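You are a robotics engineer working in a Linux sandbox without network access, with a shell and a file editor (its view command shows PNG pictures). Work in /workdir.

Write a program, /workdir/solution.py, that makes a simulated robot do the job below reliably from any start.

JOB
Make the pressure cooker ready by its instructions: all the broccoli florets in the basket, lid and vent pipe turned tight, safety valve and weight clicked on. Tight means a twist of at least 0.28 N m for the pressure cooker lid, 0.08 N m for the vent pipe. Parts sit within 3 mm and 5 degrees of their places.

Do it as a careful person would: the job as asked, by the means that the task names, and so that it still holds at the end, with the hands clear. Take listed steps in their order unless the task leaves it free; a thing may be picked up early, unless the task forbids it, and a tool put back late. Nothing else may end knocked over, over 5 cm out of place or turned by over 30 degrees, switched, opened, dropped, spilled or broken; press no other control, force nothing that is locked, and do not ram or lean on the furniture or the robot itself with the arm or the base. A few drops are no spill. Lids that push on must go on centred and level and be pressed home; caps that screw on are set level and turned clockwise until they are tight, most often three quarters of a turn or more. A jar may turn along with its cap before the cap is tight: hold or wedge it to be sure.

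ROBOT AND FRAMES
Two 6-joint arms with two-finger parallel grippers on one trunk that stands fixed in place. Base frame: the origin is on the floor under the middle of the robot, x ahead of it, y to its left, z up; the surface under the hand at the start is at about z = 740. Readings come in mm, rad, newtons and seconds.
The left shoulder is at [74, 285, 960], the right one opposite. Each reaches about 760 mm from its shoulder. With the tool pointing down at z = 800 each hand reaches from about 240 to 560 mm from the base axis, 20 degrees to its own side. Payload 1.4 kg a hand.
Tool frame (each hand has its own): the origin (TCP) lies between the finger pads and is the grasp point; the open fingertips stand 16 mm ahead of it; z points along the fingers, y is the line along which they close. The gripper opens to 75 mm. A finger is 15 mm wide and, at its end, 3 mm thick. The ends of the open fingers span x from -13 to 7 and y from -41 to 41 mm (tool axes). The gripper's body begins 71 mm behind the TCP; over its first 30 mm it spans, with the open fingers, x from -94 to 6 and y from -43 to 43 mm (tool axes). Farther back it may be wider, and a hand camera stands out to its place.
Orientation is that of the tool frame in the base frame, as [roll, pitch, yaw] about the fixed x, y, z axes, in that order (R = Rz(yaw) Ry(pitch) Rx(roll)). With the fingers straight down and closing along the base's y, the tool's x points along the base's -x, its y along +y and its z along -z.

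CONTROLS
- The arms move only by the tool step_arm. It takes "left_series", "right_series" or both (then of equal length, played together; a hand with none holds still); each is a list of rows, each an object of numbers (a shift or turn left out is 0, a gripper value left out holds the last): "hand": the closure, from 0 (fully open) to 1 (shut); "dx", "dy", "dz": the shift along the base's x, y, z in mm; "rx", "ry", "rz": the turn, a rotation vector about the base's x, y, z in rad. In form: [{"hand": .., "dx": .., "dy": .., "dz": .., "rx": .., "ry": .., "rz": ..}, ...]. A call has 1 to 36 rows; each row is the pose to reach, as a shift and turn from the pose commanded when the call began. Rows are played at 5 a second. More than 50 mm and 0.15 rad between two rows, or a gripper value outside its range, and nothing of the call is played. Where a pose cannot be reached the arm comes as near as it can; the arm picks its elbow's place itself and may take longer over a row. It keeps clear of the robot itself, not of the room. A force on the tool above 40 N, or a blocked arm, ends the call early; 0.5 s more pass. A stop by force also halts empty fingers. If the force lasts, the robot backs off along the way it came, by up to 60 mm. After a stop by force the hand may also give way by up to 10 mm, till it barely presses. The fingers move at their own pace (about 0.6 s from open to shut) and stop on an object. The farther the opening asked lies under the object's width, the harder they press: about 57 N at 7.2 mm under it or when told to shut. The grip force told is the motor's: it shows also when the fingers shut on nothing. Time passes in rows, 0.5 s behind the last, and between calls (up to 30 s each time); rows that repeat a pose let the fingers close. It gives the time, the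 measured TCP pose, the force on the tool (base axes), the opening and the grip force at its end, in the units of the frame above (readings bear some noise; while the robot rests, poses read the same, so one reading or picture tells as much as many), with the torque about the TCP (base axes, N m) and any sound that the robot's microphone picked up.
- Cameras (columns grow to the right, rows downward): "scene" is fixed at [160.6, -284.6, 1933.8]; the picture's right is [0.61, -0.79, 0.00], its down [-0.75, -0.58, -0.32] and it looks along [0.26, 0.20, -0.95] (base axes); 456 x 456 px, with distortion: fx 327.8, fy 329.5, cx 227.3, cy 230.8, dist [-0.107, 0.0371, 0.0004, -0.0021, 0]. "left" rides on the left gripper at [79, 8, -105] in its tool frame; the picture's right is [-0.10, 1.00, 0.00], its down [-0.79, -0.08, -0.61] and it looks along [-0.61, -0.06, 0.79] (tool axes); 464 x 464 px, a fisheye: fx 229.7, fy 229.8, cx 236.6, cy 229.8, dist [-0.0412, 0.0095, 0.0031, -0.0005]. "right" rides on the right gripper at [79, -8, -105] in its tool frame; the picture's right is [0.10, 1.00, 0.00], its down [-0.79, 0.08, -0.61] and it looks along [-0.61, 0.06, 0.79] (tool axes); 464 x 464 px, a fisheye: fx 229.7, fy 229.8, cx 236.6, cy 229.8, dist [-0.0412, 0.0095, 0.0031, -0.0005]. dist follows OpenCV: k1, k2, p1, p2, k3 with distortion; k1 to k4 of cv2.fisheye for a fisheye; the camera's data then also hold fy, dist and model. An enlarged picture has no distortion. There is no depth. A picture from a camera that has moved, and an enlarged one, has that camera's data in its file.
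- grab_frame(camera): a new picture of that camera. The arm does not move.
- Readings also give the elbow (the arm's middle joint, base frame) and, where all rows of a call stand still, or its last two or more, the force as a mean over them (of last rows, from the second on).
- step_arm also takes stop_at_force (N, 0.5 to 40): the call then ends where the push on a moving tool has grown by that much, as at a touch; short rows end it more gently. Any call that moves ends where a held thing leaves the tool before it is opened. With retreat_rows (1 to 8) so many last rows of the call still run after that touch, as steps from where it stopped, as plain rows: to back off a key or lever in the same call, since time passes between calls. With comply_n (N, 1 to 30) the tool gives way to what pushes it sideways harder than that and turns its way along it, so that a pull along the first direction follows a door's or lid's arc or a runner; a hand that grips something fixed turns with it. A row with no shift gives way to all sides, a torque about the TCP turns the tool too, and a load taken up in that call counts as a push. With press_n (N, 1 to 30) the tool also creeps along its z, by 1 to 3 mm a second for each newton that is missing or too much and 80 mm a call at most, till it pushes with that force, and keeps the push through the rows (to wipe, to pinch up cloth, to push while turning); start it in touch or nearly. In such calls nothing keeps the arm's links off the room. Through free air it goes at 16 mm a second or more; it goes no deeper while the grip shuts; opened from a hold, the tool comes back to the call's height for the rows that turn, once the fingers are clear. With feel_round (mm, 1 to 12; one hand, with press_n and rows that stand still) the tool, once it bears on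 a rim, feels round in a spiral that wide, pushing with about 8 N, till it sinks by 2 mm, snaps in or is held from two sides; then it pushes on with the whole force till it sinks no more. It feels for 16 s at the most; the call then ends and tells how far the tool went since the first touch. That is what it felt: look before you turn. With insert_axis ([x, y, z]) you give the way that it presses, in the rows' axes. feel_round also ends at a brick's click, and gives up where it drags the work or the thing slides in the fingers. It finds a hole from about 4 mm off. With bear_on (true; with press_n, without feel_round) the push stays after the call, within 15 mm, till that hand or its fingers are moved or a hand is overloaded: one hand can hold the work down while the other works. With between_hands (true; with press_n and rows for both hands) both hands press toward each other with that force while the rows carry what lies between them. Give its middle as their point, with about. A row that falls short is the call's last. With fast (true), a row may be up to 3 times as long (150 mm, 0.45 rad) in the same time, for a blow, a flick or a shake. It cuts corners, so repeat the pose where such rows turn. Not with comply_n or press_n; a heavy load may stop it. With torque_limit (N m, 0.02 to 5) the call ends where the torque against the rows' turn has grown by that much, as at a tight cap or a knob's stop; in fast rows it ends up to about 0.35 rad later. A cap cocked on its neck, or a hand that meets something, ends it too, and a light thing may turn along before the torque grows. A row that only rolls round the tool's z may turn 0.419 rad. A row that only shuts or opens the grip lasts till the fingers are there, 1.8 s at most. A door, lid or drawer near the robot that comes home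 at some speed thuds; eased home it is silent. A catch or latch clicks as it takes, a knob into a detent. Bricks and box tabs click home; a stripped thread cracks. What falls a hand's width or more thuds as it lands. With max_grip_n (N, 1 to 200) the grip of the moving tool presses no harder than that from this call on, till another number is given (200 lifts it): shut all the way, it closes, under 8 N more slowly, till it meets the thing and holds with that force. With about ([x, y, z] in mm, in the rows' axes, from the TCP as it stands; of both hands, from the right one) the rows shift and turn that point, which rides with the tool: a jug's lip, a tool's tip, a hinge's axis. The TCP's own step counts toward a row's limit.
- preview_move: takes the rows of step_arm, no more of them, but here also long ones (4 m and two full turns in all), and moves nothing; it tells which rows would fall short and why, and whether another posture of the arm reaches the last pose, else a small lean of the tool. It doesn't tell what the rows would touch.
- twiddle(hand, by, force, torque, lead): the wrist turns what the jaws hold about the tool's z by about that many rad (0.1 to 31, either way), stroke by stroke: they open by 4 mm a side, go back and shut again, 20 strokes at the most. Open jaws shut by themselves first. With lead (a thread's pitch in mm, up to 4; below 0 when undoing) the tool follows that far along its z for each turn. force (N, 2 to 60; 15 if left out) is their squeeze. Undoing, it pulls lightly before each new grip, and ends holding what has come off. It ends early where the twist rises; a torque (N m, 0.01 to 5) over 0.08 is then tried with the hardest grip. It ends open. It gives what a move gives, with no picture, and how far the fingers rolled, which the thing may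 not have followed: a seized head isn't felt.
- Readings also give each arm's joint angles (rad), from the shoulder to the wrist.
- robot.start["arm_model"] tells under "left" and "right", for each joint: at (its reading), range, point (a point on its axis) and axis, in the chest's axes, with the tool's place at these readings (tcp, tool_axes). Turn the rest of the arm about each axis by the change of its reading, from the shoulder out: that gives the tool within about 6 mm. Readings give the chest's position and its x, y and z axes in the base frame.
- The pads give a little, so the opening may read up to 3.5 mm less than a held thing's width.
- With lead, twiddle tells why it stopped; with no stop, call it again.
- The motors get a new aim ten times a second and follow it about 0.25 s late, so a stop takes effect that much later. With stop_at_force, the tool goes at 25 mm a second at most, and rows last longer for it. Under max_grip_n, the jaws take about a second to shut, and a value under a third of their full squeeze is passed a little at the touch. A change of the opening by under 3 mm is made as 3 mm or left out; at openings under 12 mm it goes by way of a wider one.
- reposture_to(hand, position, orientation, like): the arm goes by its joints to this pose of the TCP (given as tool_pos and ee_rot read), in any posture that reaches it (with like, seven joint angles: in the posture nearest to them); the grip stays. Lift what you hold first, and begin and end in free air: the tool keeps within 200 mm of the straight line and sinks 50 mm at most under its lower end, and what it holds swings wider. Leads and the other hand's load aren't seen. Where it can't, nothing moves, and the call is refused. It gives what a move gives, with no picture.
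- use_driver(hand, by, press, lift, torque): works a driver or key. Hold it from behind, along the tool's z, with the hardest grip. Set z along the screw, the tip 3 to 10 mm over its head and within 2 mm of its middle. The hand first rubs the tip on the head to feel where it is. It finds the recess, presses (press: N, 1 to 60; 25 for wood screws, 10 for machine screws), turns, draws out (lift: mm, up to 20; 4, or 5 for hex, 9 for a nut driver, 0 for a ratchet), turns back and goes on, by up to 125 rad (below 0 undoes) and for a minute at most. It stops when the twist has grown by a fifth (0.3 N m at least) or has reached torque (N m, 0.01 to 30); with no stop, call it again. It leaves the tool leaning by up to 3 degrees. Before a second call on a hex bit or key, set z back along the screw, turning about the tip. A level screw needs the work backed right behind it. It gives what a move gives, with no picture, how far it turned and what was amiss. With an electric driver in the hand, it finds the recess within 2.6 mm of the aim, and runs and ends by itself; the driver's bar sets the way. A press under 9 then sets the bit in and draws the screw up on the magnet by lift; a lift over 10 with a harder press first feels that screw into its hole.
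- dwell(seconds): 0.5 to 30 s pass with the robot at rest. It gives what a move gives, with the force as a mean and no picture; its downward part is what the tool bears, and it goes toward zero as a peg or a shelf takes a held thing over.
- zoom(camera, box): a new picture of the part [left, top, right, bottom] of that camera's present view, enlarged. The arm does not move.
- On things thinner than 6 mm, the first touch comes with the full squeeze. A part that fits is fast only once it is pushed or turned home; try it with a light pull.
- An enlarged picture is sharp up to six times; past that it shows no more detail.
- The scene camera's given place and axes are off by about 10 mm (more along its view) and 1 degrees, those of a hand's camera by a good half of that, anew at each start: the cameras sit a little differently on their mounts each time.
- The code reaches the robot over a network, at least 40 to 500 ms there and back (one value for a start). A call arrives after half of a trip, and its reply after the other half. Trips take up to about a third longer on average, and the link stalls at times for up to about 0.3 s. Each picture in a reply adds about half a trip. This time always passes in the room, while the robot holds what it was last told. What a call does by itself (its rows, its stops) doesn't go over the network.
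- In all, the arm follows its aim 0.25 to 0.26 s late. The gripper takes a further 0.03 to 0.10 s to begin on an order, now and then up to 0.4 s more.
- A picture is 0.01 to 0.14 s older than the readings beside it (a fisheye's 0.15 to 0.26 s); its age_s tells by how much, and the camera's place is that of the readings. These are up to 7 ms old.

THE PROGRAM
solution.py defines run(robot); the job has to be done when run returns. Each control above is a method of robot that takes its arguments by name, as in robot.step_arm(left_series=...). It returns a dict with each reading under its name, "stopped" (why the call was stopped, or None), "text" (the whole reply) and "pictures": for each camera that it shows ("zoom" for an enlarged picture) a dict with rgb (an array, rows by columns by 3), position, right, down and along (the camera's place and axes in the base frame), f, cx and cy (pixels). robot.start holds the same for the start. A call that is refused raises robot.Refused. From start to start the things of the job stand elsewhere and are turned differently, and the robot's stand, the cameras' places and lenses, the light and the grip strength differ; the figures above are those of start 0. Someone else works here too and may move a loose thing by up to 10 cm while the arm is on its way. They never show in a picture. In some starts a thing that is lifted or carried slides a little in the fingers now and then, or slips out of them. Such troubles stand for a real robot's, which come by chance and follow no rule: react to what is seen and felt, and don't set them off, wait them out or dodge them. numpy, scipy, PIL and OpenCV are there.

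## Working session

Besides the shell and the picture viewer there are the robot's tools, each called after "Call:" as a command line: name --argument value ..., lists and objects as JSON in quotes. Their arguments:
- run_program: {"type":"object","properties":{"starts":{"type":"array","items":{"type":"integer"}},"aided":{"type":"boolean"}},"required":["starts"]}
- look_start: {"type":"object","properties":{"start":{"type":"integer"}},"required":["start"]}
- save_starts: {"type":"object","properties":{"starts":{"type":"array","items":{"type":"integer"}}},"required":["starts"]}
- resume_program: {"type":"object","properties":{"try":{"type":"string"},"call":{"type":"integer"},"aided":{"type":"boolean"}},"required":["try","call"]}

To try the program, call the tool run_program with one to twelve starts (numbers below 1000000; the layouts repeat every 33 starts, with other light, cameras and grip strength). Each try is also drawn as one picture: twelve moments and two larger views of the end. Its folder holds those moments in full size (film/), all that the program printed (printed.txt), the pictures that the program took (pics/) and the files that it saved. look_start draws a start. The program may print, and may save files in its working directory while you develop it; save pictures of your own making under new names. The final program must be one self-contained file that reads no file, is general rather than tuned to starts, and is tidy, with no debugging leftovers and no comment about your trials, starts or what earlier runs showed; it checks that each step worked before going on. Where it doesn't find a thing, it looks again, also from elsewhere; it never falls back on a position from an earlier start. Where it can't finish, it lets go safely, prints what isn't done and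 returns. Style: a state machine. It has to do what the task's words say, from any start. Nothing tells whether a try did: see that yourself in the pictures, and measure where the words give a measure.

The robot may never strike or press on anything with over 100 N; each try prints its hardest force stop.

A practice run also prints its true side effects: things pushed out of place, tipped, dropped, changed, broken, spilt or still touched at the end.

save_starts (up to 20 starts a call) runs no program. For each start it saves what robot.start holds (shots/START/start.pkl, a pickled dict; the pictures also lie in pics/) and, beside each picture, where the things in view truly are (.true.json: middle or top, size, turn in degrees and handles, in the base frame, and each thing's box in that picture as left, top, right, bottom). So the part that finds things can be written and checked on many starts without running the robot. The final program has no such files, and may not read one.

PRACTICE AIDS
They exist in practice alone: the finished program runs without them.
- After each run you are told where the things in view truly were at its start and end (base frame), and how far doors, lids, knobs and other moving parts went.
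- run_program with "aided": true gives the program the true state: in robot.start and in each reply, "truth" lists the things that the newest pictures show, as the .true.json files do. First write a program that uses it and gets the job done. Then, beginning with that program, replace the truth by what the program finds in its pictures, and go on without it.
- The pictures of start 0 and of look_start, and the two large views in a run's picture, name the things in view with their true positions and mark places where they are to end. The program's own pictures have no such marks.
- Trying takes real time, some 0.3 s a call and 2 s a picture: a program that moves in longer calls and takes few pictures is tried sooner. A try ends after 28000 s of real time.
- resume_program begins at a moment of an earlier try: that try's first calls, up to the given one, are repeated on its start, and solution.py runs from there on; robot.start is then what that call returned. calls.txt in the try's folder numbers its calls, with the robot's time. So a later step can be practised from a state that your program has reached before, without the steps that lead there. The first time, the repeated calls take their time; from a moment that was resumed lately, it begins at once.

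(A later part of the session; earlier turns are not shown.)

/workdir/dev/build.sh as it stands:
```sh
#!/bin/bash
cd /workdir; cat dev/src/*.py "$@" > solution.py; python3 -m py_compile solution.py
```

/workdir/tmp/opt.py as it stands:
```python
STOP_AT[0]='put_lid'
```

```bash
cd /workdir && ls && ls dev dev/src && wc -l dev/src/*.py && cat dev/lg.sh && cat dev/clean.sh && cat dev/mk.sh
```

```text
__pycache__
debug.txt
dev
keep
pics
runs
shots
solution.py
start0
tmp
dev:
base.py
build.sh
cam.py
clean.sh
dbg.py
dry.py
e1.py
e10.py
e11.py
e12.py
e13.py
e14.py
e2.py
e3.py
e4.py
e5.py
e6.py
e7.py
e8.py
e9.py
fingercal.py
geo.py
ld.py
lg.sh
mk.sh
mont.py
plot.py
pm.py
prof.py
refit.py
see.py
src
st.py
sub.py
why.py

dev/src:
00_head.py
10_geom.py
20_kin.py
30_view.py
35_fit.py
40_parts.py
45_things.py
50_arm.py
55_calib.py
57_search.py
60_plan.py
70_bench.py
80_job.py
    25 dev/src/00_head.py
   115 dev/src/10_geom.py
   121 dev/src/20_kin.py
    95 dev/src/30_view.py
   195 dev/src/35_fit.py
   112 dev/src/40_parts.py
   408 dev/src/45_things.py
   284 dev/src/50_arm.py
    55 dev/src/55_calib.py
   205 dev/src/57_search.py
   204 dev/src/60_plan.py
   359 dev/src/70_bench.py
   553 dev/src/80_job.py
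  2731 total
#!/bin/bash
# lg.sh RUN 'from-regex' [n] : debug log from there, one line per fit and picture
awk -v p="$2" '$0 ~ p {f=1} f' /workdir/runs/$1/debug.txt | awk '!($1 ~ /^#/ && s[$1]==$2){print} {s[$1]=$2}' | sed 's/  */ /g; s/; the commanded.*//' | cut -c1-${W:-170} | head -${3:-40}
#!/bin/bash
# the final program: the sources without their debug lines
cd /workdir; cat dev/src/*.py | grep -v 'print("   \|^ *say(arm' > solution.py; python3 -m py_compile solution.py
#!/bin/bash
# mk.sh [stop_state|-] [resume pickle] : development build
cd /workdir; { [ -n "$1" ] && [ "$1" != - ] && echo "STOP_AT[0]='$1'"; [ -n "$2" ] && echo "RESUME[0]='$(realpath $2)'"; true; } > tmp/opt.py
dev/build.sh dev/dbg.py tmp/opt.py $3
```

```bash
cd /workdir && W=220 dev/lg.sh 051_start110 '== put_ring' 90
```

```text
== put_ring call 256 cpu 29
 #62 lid s0.64 v1.00 at [805.2 467.4 739.8] tilt [0.1 0.1] d [ 1.9 -2.1 -0.2] true [790.0, 476.0, 769.0] y52 t0 err [15.2 -8.5 -0.2]
 pull inf -327.35903491594024 40.008124431881924 [-26.6 13.8 -0. ] [ -33.1 -39.9 -135.5] [-4.6 -0. 53.9]
 #63 lid s0.65 v1.00 at [804.7 467.2 739.9] tilt [0.1 0.2] d [-0.5 -0.3 -0.1] true [790.0, 476.0, 769.0] y52 t0 err [14.8 -8.7 -0.1]
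 plan ring: right cost 42.9 lean 0 roll -93 spot (array([445., -12., 748.]), '')
 #64 ring s0.77 v0.88 at [ 651.3 -342. 756.4] tilt [-0.6 -0.6] d [ 4.4 -6.4 1.4] true [653.0, -333.0, 759.0] y-84 t0 err [-1.8 -9. 1.9]
 #65 ring s0.77 v0.85 at [ 650.9 -343.6 755.9] tilt [-0.4 -0.3] d [ 0.3 -2. 0.5] true [653.0, -333.0, 759.0] y-84 t0 err [ -2.1 -10.7 1.4]
 shut 7.2 force 46.6 moved [ 1.4 -0.2 1.1] F [-1.6 -0.3 0.3]
 #66 ring s0.78 v0.72 at [ 648.2 -349. 783. ] tilt [ 0.1 -0.2] d [-1. -4.4 0.8] true [650.0, -340.0, 787.0] y-89 t1 err [-1.8 -9.1 0.5]
 #67 ring s0.76 v0.72 at [445.6 -11.3 775.5] tilt [-0.3 -0.6] d [-0. 0.4 0.2] true [445.0, -10.0, 779.0] y31 t0 err [ 0.6 -1.4 1. ]
 plan ring: left cost 26.6 lean 18 roll -15 spot None
 #68 ring s0.80 v0.92 at [447.9 -12.4 742.7] tilt [ 1.4 -2.8] d [ 2.9 -0.4 -5.3] true [445.0, -11.0, 749.0] y31 t3 err [ 3. -1.6 -1.8]
 #69 ring s0.77 v0.87 at [447.8 -11.8 743.9] tilt [ 1.4 -2.8] d [0. 0.8 0.8] true [445.0, -11.0, 749.0] y31 t3 err [ 2.9 -1. -0.6]
 shut 6.4 force 44.5 moved [ 0.6 1.9 -2.5] F [-2.1 1.8 -0.3]
 #70 ring s0.14 v0.78 at [449.3 -13.5 769.9] tilt [ 2.1 -5.7] d [ 1.2 -4.1 0.1] true [443.0, -15.0, 799.0] y28 t18 err [ 6.5 1. -24.6]
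 noose 18.469003049154203 8.396139019762643 8.847874142935098 [[676.0, 461.0, 801.0], [676.0, 461.0, 765.0], [593.0, 457.0, 786.0], [535.0, 455.0, 806.0], [570.0, 456.0, 806.0], [570.0, 456.0, 842.0]] [[28.0, 28.0, 21.0,
 #71 ring s0.18 v0.76 at [766.1 458.8 802.6] tilt [-10.8 -4.6] d [-0.5 -5.8 0.5] true [750.0, 464.0, 825.0] y12 t27 err [ 15.2 -5.5 -18. ]
 #72 far_lid s0.63 v0.79 at [798.6 470.4 745.5] tilt [0.4 1.1] d [-6.2 3.1 5.5] true [790.0, 476.0, 769.0] y52 t0 err [ 8.8 -5.1 5.5]
 noose 15.009183639731187 6.278184564542414 8.847874142935098 [[678.0, 464.0, 801.0], [678.0, 464.0, 765.0], [593.0, 460.0, 786.0], [541.0, 457.0, 806.0], [576.0, 459.0, 806.0], [576.0, 459.0, 842.0]] [[28.0, 28.0, 21.0,
 truth [('ring', [749.0, 467.0, 787.0], 12.0, 27), ('lid', [790.0, 476.0, 769.0], 52.0, 0)]
 truth [('ring', [612.0, 461.0, 815.0], 12.0, 14), ('lid', [790.0, 476.0, 769.0], 52.0, 0)]
 #75 ring s0.19 v0.76 at [661.1 456.9 817.2] tilt [ 3.1 -4.1] d [-0.3 -5.3 0.1] true [646.0, 462.0, 849.0] y12 t14 err [ 15.4 -5.4 -27.3]
 #76 far_lid s0.11 v0.64 at [701.5 454.7 746.4] tilt [ 0.2 -0.1] d [ 11.1 -10.3 6.4] true [790.0, 476.0, 769.0] y52 t0 err [-88.4 -21.4 6.4]
 #77 far_lid s0.62 v1.00 at [802.9 468.4 738.1] tilt [1.1 0.8] d [ 0.9 0.4 -1.9] true [790.0, 476.0, 769.0] y52 t0 err [13.5 -7.2 -1.9]
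 #78 ring s0.22 v0.77 at [603.1 559.2 767.3] tilt [ 2.1 -2.3] d [ 4.7 -4.2 -0.5] true [585.0, 558.0, 799.0] y59 t18 err [ 18.3 1. -27.2]
 #79 lid s0.64 v1.00 at [805.4 465.1 740.2] tilt [-0. 0.2] d [ 2.2 -3.5 0.2] true [790.0, 476.0, 769.0] y52 t0 err [ 15.4 -10.8 0.2]
 pull inf -105.83949578187185 40.008060073122465 [-26.6 13.9 -0. ] [41.7 30.6 29.8] [-4.6 -0. 53.9]
 #80 lid s0.65 v1.00 at [805.4 465.2 739.5] tilt [0. 0.2] d [-0. 0.1 -0.5] true [790.0, 476.0, 769.0] y52 t0 err [ 15.4 -10.6 -0.5]
 plan ring: left cost 31.0 lean 18 roll 54 spot None
 #81 ring s0.84 v0.91 at [607.6 562.5 740.6] tilt [-0.1 -0. ] d [ 9.6 -1.5 0.6] true [591.0, 566.0, 744.0] y58 t0 err [16.6 -3.5 1.1]
 #82 ring s0.82 v0.86 at [606.7 564.2 740.3] tilt [ 0. -0.2] d [-0.8 1.7 -0. ] true [591.0, 566.0, 744.0] y58 t0 err [15.7 -1.8 0.8]
 shut 9.3 force 24.0 moved [ 1.1 0.7 -1.7] F [-2.7 1.3 6.8]
 #83 ring s0.82 v0.77 at [608. 564.1 763.3] tilt [-1.4 -0.3] d [0.6 1.6 0.6] true [592.0, 568.0, 766.0] y60 t2 err [15.9 -3.9 1.8]
 noose 20.942636283821393 2.3778056224701345 8.793980683384007 [[686.0, 416.0, 803.0], [686.0, 416.0, 767.0], [615.0, 386.0, 788.0], [568.0, 367.0, 808.0], [600.0, 380.0, 808.0], [600.0, 380.0, 844.0]] [[26.0, 26.0, 19.0
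 #84 ring s0.76 v0.78 at [768.8 450.6 799.3] tilt [-9.4 -4.3] d [ 0.3 0.2 -0.1] true [764.0, 452.0, 796.0] y82 t10 err [ 4. -1.7 7.7]
 #85 far_lid s0.58 v0.59 at [800.4 480.1 744.9] tilt [-0.8 -0.3] d [-4.9 14.8 4.9] true [790.0, 476.0, 769.0] y52 t0 err [10. 3.9 4.9]
 noose 22.079944707678074 8.862231407001673 8.795262090901474 [[675.0, 425.0, 804.0], [675.0, 425.0, 768.0], [612.0, 397.0, 789.0], [565.0, 377.0, 809.0], [597.0, 391.0, 809.0], [597.0, 391.0, 845.0]] [[26.0, 26.0, 19.0,
 truth [('ring', [748.0, 465.0, 766.0], 83.0, 11), ('lid', [790.0, 476.0, 769.0], 52.0, 0)]
 truth [('ring', [631.0, 417.0, 810.0], 84.0, 12), ('lid', [730.0, 458.0, 769.0], 52.0, 0)]
 #88 ring s0.23 v0.77 at [673.9 429.5 816.6] tilt [2.3 3.4] d [-1.1 2.4 0.3] true [663.0, 430.0, 842.0] y84 t11 err [ 11.1 -0.3 -21. ]
 #89 far_lid s0.62 v0.78 at [742.4 454.5 738.7] tilt [ 0.4 -0.1] d [41.5 18. -1.3] true [730.0, 458.0, 769.0] y52 t0 err [12.6 -3.5 -1.3]
 #90 ring s0.25 v0.77 at [561.5 575.8 767.4] tilt [0.1 3.2] d [0.4 2.1 0.1] true [544.0, 576.0, 792.0] y51 t15 err [ 17.5 0. -20.1]
 #91 lid s0.64 v1.00 at [743.3 450.5 738.6] tilt [0.3 0.1] d [ 0.7 -4. -1.4] true [730.0, 458.0, 769.0] y52 t0 err [13.4 -7.5 -1.4]
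 pull 8.14175309386277 21.278801467979633 18.978846324752112 [-41.3 -37.8 -0. ] [58.9 -3.6 -2.2] [-7.2 6.1 55.7]
 #92 far_lid s0.57 v1.00 at [745.8 451.1 739.6] tilt [0.2 0.3] d [ 2.5 0.6 -0.4] true [730.0, 458.0, 769.0] y52 t0 err [15.9 -6.8 -0.4]
 #93 far_lid s0.48 v1.00 at [746.6 453.3 740.1] tilt [ 0.2 -0.2] d [0.7 2.2 0.3] true [730.0, 458.0, 769.0] y52 t0 err [16.7 -4.8 0.1]
 shut 41.8 force 55.2 moved [0.7 0.4 0.7] F [-4.6 -1.2 0.6]
 #94 far_lid s0.54 v0.75 at [699.7 419.5 740.4] tilt [-0.1 0.2] d [-5.4 0.9 1.3] true [684.0, 426.0, 769.0] y54 t0 err [15.7 -6.4 0.4]
 plan ring: left cost 7.3 lean 0 roll -72 spot None
 #95 ring s0.81 v0.93 at [556.9 573. 740.4] tilt [0.3 0.4] d [-5.1 -0. 0.4] true [549.0, 575.0, 744.0] y51 t0 err [ 8. -2. 0.9]
 #96 ring s0.83 v0.84 at [560. 571.9 740. ] tilt [0.4 0.5] d [ 3. -1.1 -0.4] true [549.0, 575.0, 744.0] y51 t0 err [11. -3.1 0.5]
 shut 6.4 force 49.1 moved [-0. -0.2 0.1] F [-0.3 0.3 0.8]
 #97 ring s0.84 v0.73 at [560.4 567.8 765.7] tilt [0.4 0.3] d [ 1.9 -2.6 -0.6] true [550.0, 571.0, 771.0] y48 t0 err [10.5 -3.2 -0.8]
 #98 ring s0.77 v0.72 at [430.4 292.4 877.4] tilt [-0.1 0.3] d [ 0.3 -0.2 0.2] true [423.0, 294.0, 883.0] y85 t1 err [ 7.4 -1.6 -1.1]
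 #98 pot s0.64 v0.62 at [427.6 291.6 738.2] tilt [ 0.4 -0.1] d [-3.3 0.4 -3.5] true [422.0, 294.0, 797.0] y-169 t0 err [ 6. -2.5 -1.8]
 #99 ring s0.75 v0.72 at [429.3 291.7 866.7] tilt [-0.1 -0.1] d [-0. -0.2 -0. ] true [421.0, 294.0, 871.0] y85 t1 err [ 8.3 -2.3 0.2]
 #99 pot s0.63 v0.57 at [428.4 291.9 737.9] tilt [0.1 0. ] d [ 0.1 0.4 -0.3] true [422.0, 294.0, 797.0] y-169 t0 err [ 6.5 -2.1 -2.1]
 #100 pot s0.61 v1.00 at [428.6 290.7 737.9] tilt [-0.1 -0.1] d [-0.1 -1.2 0. ] true [422.0, 293.0, 797.0] y-169 t0 err [ 6.5 -2.4 -2.1]
 #100 ring s0.76 v1.00 at [427.8 290. 849.7] tilt [ 0.1 -0.1] d [-1.3 -1.4 1.7] true [421.0, 294.0, 854.0] y85 t0 err [ 6.8 -4. 0.2]
 seated ring [ -0.7 -0.4 111.7] 0.24924100327014362
== put_lid call 385 cpu 51
```

```bash
cd /workdir && W=220 dev/lg.sh 051_start176 '== put_ring' 90; echo ------; W=220 dev/lg.sh 051_start209 '== put_ring' 90
```

```text
== put_ring call 235 cpu 29
 #61 lid s0.61 v1.00 at [805.3 467.5 738.7] tilt [0.2 0.1] d [ 2.6 -1.3 -1.3] true [790.0, 476.0, 769.0] y52 t0 err [15.3 -8.5 -1.3]
 pull inf -320.72749135377046 40.0080945612533 [-26.7 13.8 -0. ] [ -31.1 -41.4 -132.3] [-4.6 -0. 53.9]
 #62 lid s0.61 v1.00 at [805.8 467.1 738.7] tilt [0.1 0.1] d [ 0.5 -0.4 -1.3] true [790.0, 476.0, 769.0] y52 t0 err [15.8 -8.9 -1.3]
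 plan ring: right cost 42.6 lean 0 roll 89 spot (array([445., 24., 748.]), '')
 #63 ring s0.70 v0.93 at [ 652.3 -341.8 754.9] tilt [-0.4 -0.9] d [ 9.3 -7.8 -0.1] true [653.0, -333.0, 759.0] y-84 t0 err [-0.7 -8.9 0.4]
 #64 ring s0.69 v0.87 at [ 652.1 -343.9 755. ] tilt [-0.6 -0.6] d [-0. -2.1 -0.2] true [653.0, -333.0, 759.0] y-84 t0 err [ -1. -11. 0.5]
 shut 6.5 force 45.8 moved [0.1 0.3 0.2] F [2.8 0.3 0.7]
 #65 ring s0.70 v0.73 at [ 651.1 -340.4 783.3] tilt [-0.4 -0.3] d [ 0.3 3.3 -0.6] true [652.0, -330.0, 787.0] y-82 t0 err [ -0.9 -10.4 0.8]
 #66 ring s0.74 v0.72 at [446.6 24.5 773.7] tilt [ 0. -0.3] d [ 0.7 -0.3 -0.3] true [445.0, 28.0, 777.0] y-101 t1 err [ 1.6 -3.6 1.2]
 plan ring: left cost 26.7 lean 18 roll -7 spot None
 #67 ring s0.73 v0.93 at [446.6 25.4 748.2] tilt [ 1.3 -0.5] d [1.6 1.4 0.2] true [444.0, 27.0, 752.0] y-102 t0 err [ 2.7 -1.6 0.7]
 #68 ring s0.72 v0.90 at [446.6 25.5 748. ] tilt [ 1.2 -0.3] d [-0.2 0.2 -0.1] true [444.0, 27.0, 752.0] y-102 t0 err [ 2.7 -1.6 0.5]
 shut 9.4 force 37.6 moved [ 0.1 -1.2 1. ] F [-0.1 0.5 -0.2]
 #69 ring s0.76 v0.79 at [447.9 23.9 777.4] tilt [-0.7 -0.3] d [ 1.1 -1.5 1.3] true [445.0, 26.0, 782.0] y-102 t1 err [ 2.8 -2.1 -0.1]
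 noose 22.846971743953038 9.477781024843182 8.825586975004285 [[670.0, 461.0, 802.0], [670.0, 461.0, 766.0], [601.0, 458.0, 787.0], [549.0, 455.0, 807.0], [584.0, 457.0, 807.0], [584.0, 457.0, 843.0]] [[27.0, 27.0, 20.0,
 #70 ring s0.78 v0.79 at [757.7 462.6 799.7] tilt [-10.2 -0.2] d [-0.3 -0.5 0.6] true [748.0, 468.0, 796.0] y-129 t9 err [ 8.9 -5.4 8.1]
 #71 far_lid s0.61 v0.82 at [800.3 469.7 748.3] tilt [0. 1.] d [-5.5 2.6 8.3] true [790.0, 476.0, 769.0] y52 t0 err [10.3 -5.8 8.3]
 noose 20.163589474853914 3.2560043436874935 8.820042508196366 [[672.0, 463.0, 803.0], [672.0, 463.0, 767.0], [595.0, 459.0, 787.0], [544.0, 457.0, 808.0], [579.0, 458.0, 808.0], [579.0, 458.0, 844.0]] [[26.0, 26.0, 19.0
 truth [('ring', [753.0, 471.0, 767.0], -128.0, 11), ('lid', [790.0, 476.0, 769.0], 52.0, 0)]
 truth [('ring', [620.0, 467.0, 803.0], -128.0, 6), ('lid', [710.0, 471.0, 769.0], 51.0, 0)]
 #74 ring s0.24 v0.80 at [657.7 460.6 814.3] tilt [ 5.7 -1.3] d [-0.4 -0.8 0.7] true [646.0, 468.0, 831.0] y-128 t3 err [ 12.1 -7.5 -12.2]
 #75 far_lid s0.58 v0.77 at [723.1 462.9 738. ] tilt [0.6 1.4] d [31.3 -1.5 -2. ] true [710.0, 471.0, 769.0] y51 t0 err [13.3 -7.4 -2. ]
 #76 ring s0.24 v0.78 at [468.3 572. 770.6] tilt [-0.3 -0.9] d [2.8 0.2 2.8] true [455.0, 571.0, 785.0] y-32 t9 err [13.3 1. -9.9]
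 #77 lid s0.62 v1.00 at [724.5 463. 739.4] tilt [0.4 0.1] d [ 1.2 -0.5 -0.6] true [710.0, 471.0, 769.0] y51 t0 err [14.7 -7.9 -0.6]
 pull 6.685555970224421 20.08400045244838 26.890544181209975 [-25.4 -34.7 -0. ] [54.9 -4.7 -3.3] [ 1.7 -4.6 53.4]
 #78 far_lid s0.60 v1.00 at [726.2 465.4 740.6] tilt [0.1 0.3] d [1.6 2.4 0.6] true [710.0, 471.0, 769.0] y51 t0 err [16.3 -5.4 0.6]
 #79 far_lid s0.51 v1.00 at [725.7 466.2 741.4] tilt [0.2 0.3] d [-0.6 0.6 1. ] true [710.0, 471.0, 769.0] y51 t0 err [15.7 -4.7 1.4]
 shut 42.5 force 54.9 moved [-0. -0.7 -0.2] F [-0.5 -0.5 1.7]
 #80 far_lid s0.52 v0.78 at [696.7 436.4 740.4] tilt [-0.1 0.5] d [-3.2 1.1 2.4] true [680.0, 444.0, 769.0] y52 t0 err [16.7 -7.4 0.4]
 plan ring: left cost 6.7 lean 0 roll -13 spot None
 #81 ring s0.83 v0.93 at [459.4 573.6 740.3] tilt [0.2 0.1] d [-3.6 0.6 0.3] true [450.0, 575.0, 744.0] y-32 t0 err [ 9.4 -1.4 0.8]
 #82 ring s0.83 v0.87 at [461.5 573.2 740.5] tilt [0.2 0.2] d [ 2. -0.5 0.3] true [450.0, 575.0, 744.0] y-32 t0 err [11.5 -1.8 1. ]
 shut 7.6 force 43.7 moved [-0. -0.5 -0.1] F [0.3 0.6 2. ]
 #83 ring s0.80 v0.75 at [465.5 572. 765.6] tilt [0.5 0. ] d [ 3.1 0.2 -0.5] true [454.0, 575.0, 769.0] y-34 t0 err [11.5 -3. 1.1]
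 #84 ring s0.74 v0.75 at [432.2 315.5 878. ] tilt [-0.3 0.3] d [-0.1 0.1 -0.2] true [424.0, 318.0, 883.0] y-55 t1 err [ 8.2 -2.4 -0.5]
 #84 pot s0.58 v0.68 at [430.4 314.4 737.7] tilt [ 0.3 -0.1] d [-2.4 0.5 -3.4] true [424.0, 317.0, 797.0] y0 t0 err [ 6.7 -2.6 -2.3]
 #85 ring s0.72 v0.75 at [431.2 313.9 865.2] tilt [0.3 0.1] d [ 0. -0.2 0. ] true [423.0, 318.0, 870.0] y-55 t0 err [ 8.2 -4.1 -0.3]
 #85 pot s0.59 v0.57 at [431.2 313.1 737.1] tilt [0.1 0. ] d [ 0.2 -1.2 -0.6] true [424.0, 317.0, 797.0] y0 t0 err [ 7.3 -3.9 -2.9]
 #86 pot s0.60 v1.00 at [430.8 313.3 738.6] tilt [ 0.1 -0.1] d [-0.6 0.2 1.5] true [424.0, 317.0, 797.0] y0 t0 err [ 6.9 -3.8 -1.4]
 #86 ring s0.67 v1.00 at [430.1 311.7 850.2] tilt [ 0.2 -0.4] d [-1.3 -1. 1.6] true [423.0, 316.0, 854.0] y-55 t0 err [ 7.1 -4.4 0.7]
 seated ring [ -0.9 -1.4 111.6] 0.30020438601208416
== put_lid call 328 cpu 42
------
== put_ring call 248 cpu 30
 #64 lid s0.54 v1.00 at [805.7 465.9 737.1] tilt [0.4 0.1] d [ 2.3 -2.2 -2.9] true [790.0, 476.0, 769.0] y52 t0 err [ 15.9 -10. -2.9]
 pull inf -89.50561812816068 40.0077766773627 [-26.6 13.8 -0. ] [46.4 21.1 18.9] [-4.6 -0. 53.9]
 #65 lid s0.53 v1.00 at [805.5 466.3 737.6] tilt [0.3 0.2] d [-0.4 0.3 -2.4] true [790.0, 476.0, 769.0] y52 t0 err [15.6 -9.7 -2.4]
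 plan ring: right cost 42.5 lean 0 roll 89 spot (array([445., 24., 748.]), '')
 #66 ring s0.78 v0.96 at [ 651.2 -341.4 754.7] tilt [-0.5 -0.5] d [ 7.8 -7.5 -0.3] true [653.0, -333.0, 759.0] y-84 t0 err [-1.9 -8.5 0.2]
 #67 ring s0.77 v0.88 at [ 650.8 -343.5 755.2] tilt [-0.4 -0.6] d [-0.1 -2. 0.2] true [653.0, -333.0, 759.0] y-84 t0 err [ -2.3 -10.6 0.7]
 shut 6.2 force 47.5 moved [0. 1. 0.1] F [-2.2 0. 0.7]
 #68 ring s0.79 v0.80 at [ 648.9 -337.8 782.7] tilt [0.1 0.1] d [-0.2 3.6 0.4] true [651.0, -329.0, 786.0] y-82 t1 err [-2.1 -8.8 1.2]
 #69 ring s0.79 v0.80 at [447.2 22.6 775.1] tilt [0.1 0. ] d [ 0.1 -0.1 -0.1] true [446.0, 26.0, 779.0] y-101 t1 err [ 1.2 -3.4 0.6]
 plan ring: left cost 26.6 lean 18 roll -7 spot None
 #70 ring s0.79 v0.93 at [447.9 23.3 746.7] tilt [ 5.4 -2.5] d [ 2.9 -0.7 -1.3] true [445.0, 25.0, 752.0] y-102 t5 err [ 3.3 -1.9 -0.8]
 #71 ring s0.79 v0.90 at [446.5 23. 747.4] tilt [ 5.5 -2.3] d [-1.8 -0.1 0.8] true [445.0, 25.0, 752.0] y-102 t5 err [ 1.9 -2.2 -0.1]
 shut 9.3 force 29.1 moved [ 0. 0.1 -0.4] F [ 1.9 -2.7 0.5]
 #72 ring s0.77 v0.81 at [448.3 22.1 775.7] tilt [ 4.7 -2.4] d [ 0.6 -1. 0.6] true [446.0, 23.0, 780.0] y-104 t5 err [ 2.7 -1.1 0.2]
 noose 20.738586086408883 3.85278928591282 8.843528222990017 [[677.0, 460.0, 802.0], [677.0, 460.0, 766.0], [600.0, 457.0, 787.0], [549.0, 455.0, 807.0], [584.0, 456.0, 807.0], [584.0, 456.0, 843.0]] [[27.0, 27.0, 20.0, 
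 #73 ring s0.78 v0.81 at [764.7 463.9 796.7] tilt [-10.1 -0.7] d [-0.5 -0.3 0.6] true [757.0, 470.0, 793.0] y-130 t9 err [ 6.9 -6.2 8.1]
 #74 far_lid s0.62 v0.78 at [798.5 469.4 747.5] tilt [0. 0.9] d [-7. 3.1 7.5] true [790.0, 476.0, 769.0] y52 t0 err [ 8.5 -6.2 7.5]
 noose 18.59973202777155 7.316175391261936 8.616375217302501 [[670.0, 463.0, 803.0], [670.0, 463.0, 767.0], [593.0, 459.0, 787.0], [542.0, 456.0, 808.0], [577.0, 458.0, 808.0], [577.0, 458.0, 844.0]] [[26.0, 26.0, 19.0, 
 truth [('ring', [750.0, 471.0, 767.0], -130.0, 10), ('lid', [790.0, 476.0, 769.0], 52.0, 0)]
 truth [('ring', [620.0, 469.0, 803.0], -129.0, 4), ('lid', [696.0, 469.0, 769.0], 51.0, 0)]
 #77 ring s0.24 v0.81 at [651. 458.7 810. ] tilt [ 6.8 -1.9] d [ 0.1 -1. -0.4] true [638.0, 467.0, 830.0] y-130 t4 err [ 13.6 -8.4 -15.5]
 #78 far_lid s0.62 v0.70 at [711.2 459.9 736.7] tilt [0.4 0.9] d [21.3 -4.1 -3.3] true [696.0, 469.0, 769.0] y51 t0 err [15.4 -8.6 -3.3]
 #79 ring s0.23 v0.80 at [466.8 573.3 767.3] tilt [-0.2 -0.9] d [2.5 0.3 2.9] true [453.0, 572.0, 784.0] y-32 t11 err [ 13.8 1.2 -12.2]
 plan ring: left cost 6.7 lean 0 roll -13 spot None
 #80 ring s0.85 v0.93 at [458.6 572.5 741.7] tilt [0.4 0.1] d [-4.4 -0.5 1.7] true [450.0, 575.0, 744.0] y-32 t0 err [ 8.6 -2.5 2.2]
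 #81 ring s0.86 v0.88 at [459.5 573.9 740.4] tilt [0.5 0.2] d [ 0.8 1.4 -1.1] true [450.0, 575.0, 744.0] y-32 t0 err [ 9.6 -1.1 0.9]
 shut 7.4 force 41.9 moved [-0.3 0.7 -0.2] F [3.9 1.1 3.3]
 #82 ring s0.79 v0.81 at [459.1 573.6 768.2] tilt [0.6 0.2] d [ 2. -0.1 0.4] true [448.0, 575.0, 771.0] y-33 t0 err [11.1 -1.4 1.7]
 #83 ring s0.75 v0.80 at [436.2 311.9 876. ] tilt [ 0.6 -0.2] d [ 0.2 -0.3 0.1] true [427.0, 315.0, 880.0] y-54 t1 err [ 9.3 -3.1 0.5]
 #83 pot s0.60 v0.68 at [432.2 313.6 739.8] tilt [0.2 0. ] d [-2.4 -0.2 -2. ] true [425.0, 316.0, 797.0] y0 t0 err [ 7.4 -2.4 -0.2]
 #84 ring s0.73 v0.80 at [432.2 313.7 868.3] tilt [ 0.2 -0.2] d [-0. -0. -0.1] true [423.0, 317.0, 873.0] y-54 t1 err [ 9.2 -3.3 -0.2]
 #84 pot s0.63 v0.62 at [432.3 313.4 738.6] tilt [ 0.3 -0. ] d [-0.2 -0.2 -1.2] true [425.0, 316.0, 797.0] y0 t0 err [ 7.6 -2.6 -1.4]
 #85 pot s0.59 v0.97 at [432.5 312.2 739.6] tilt [-0.1 -0.1] d [-0.3 -1.1 0.9] true [425.0, 316.0, 797.0] y0 t0 err [ 7.4 -3.9 -0.4]
 #85 ring s0.75 v0.99 at [431.7 312.8 850.8] tilt [0. 0.1] d [-1.6 -1.6 1.2] true [424.0, 317.0, 854.0] y-54 t0 err [ 7.7 -4.2 1.3]
 seated ring [ -0.6 0.8 111.2] 0.24877294930556973
== put_lid call 328 cpu 41
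```

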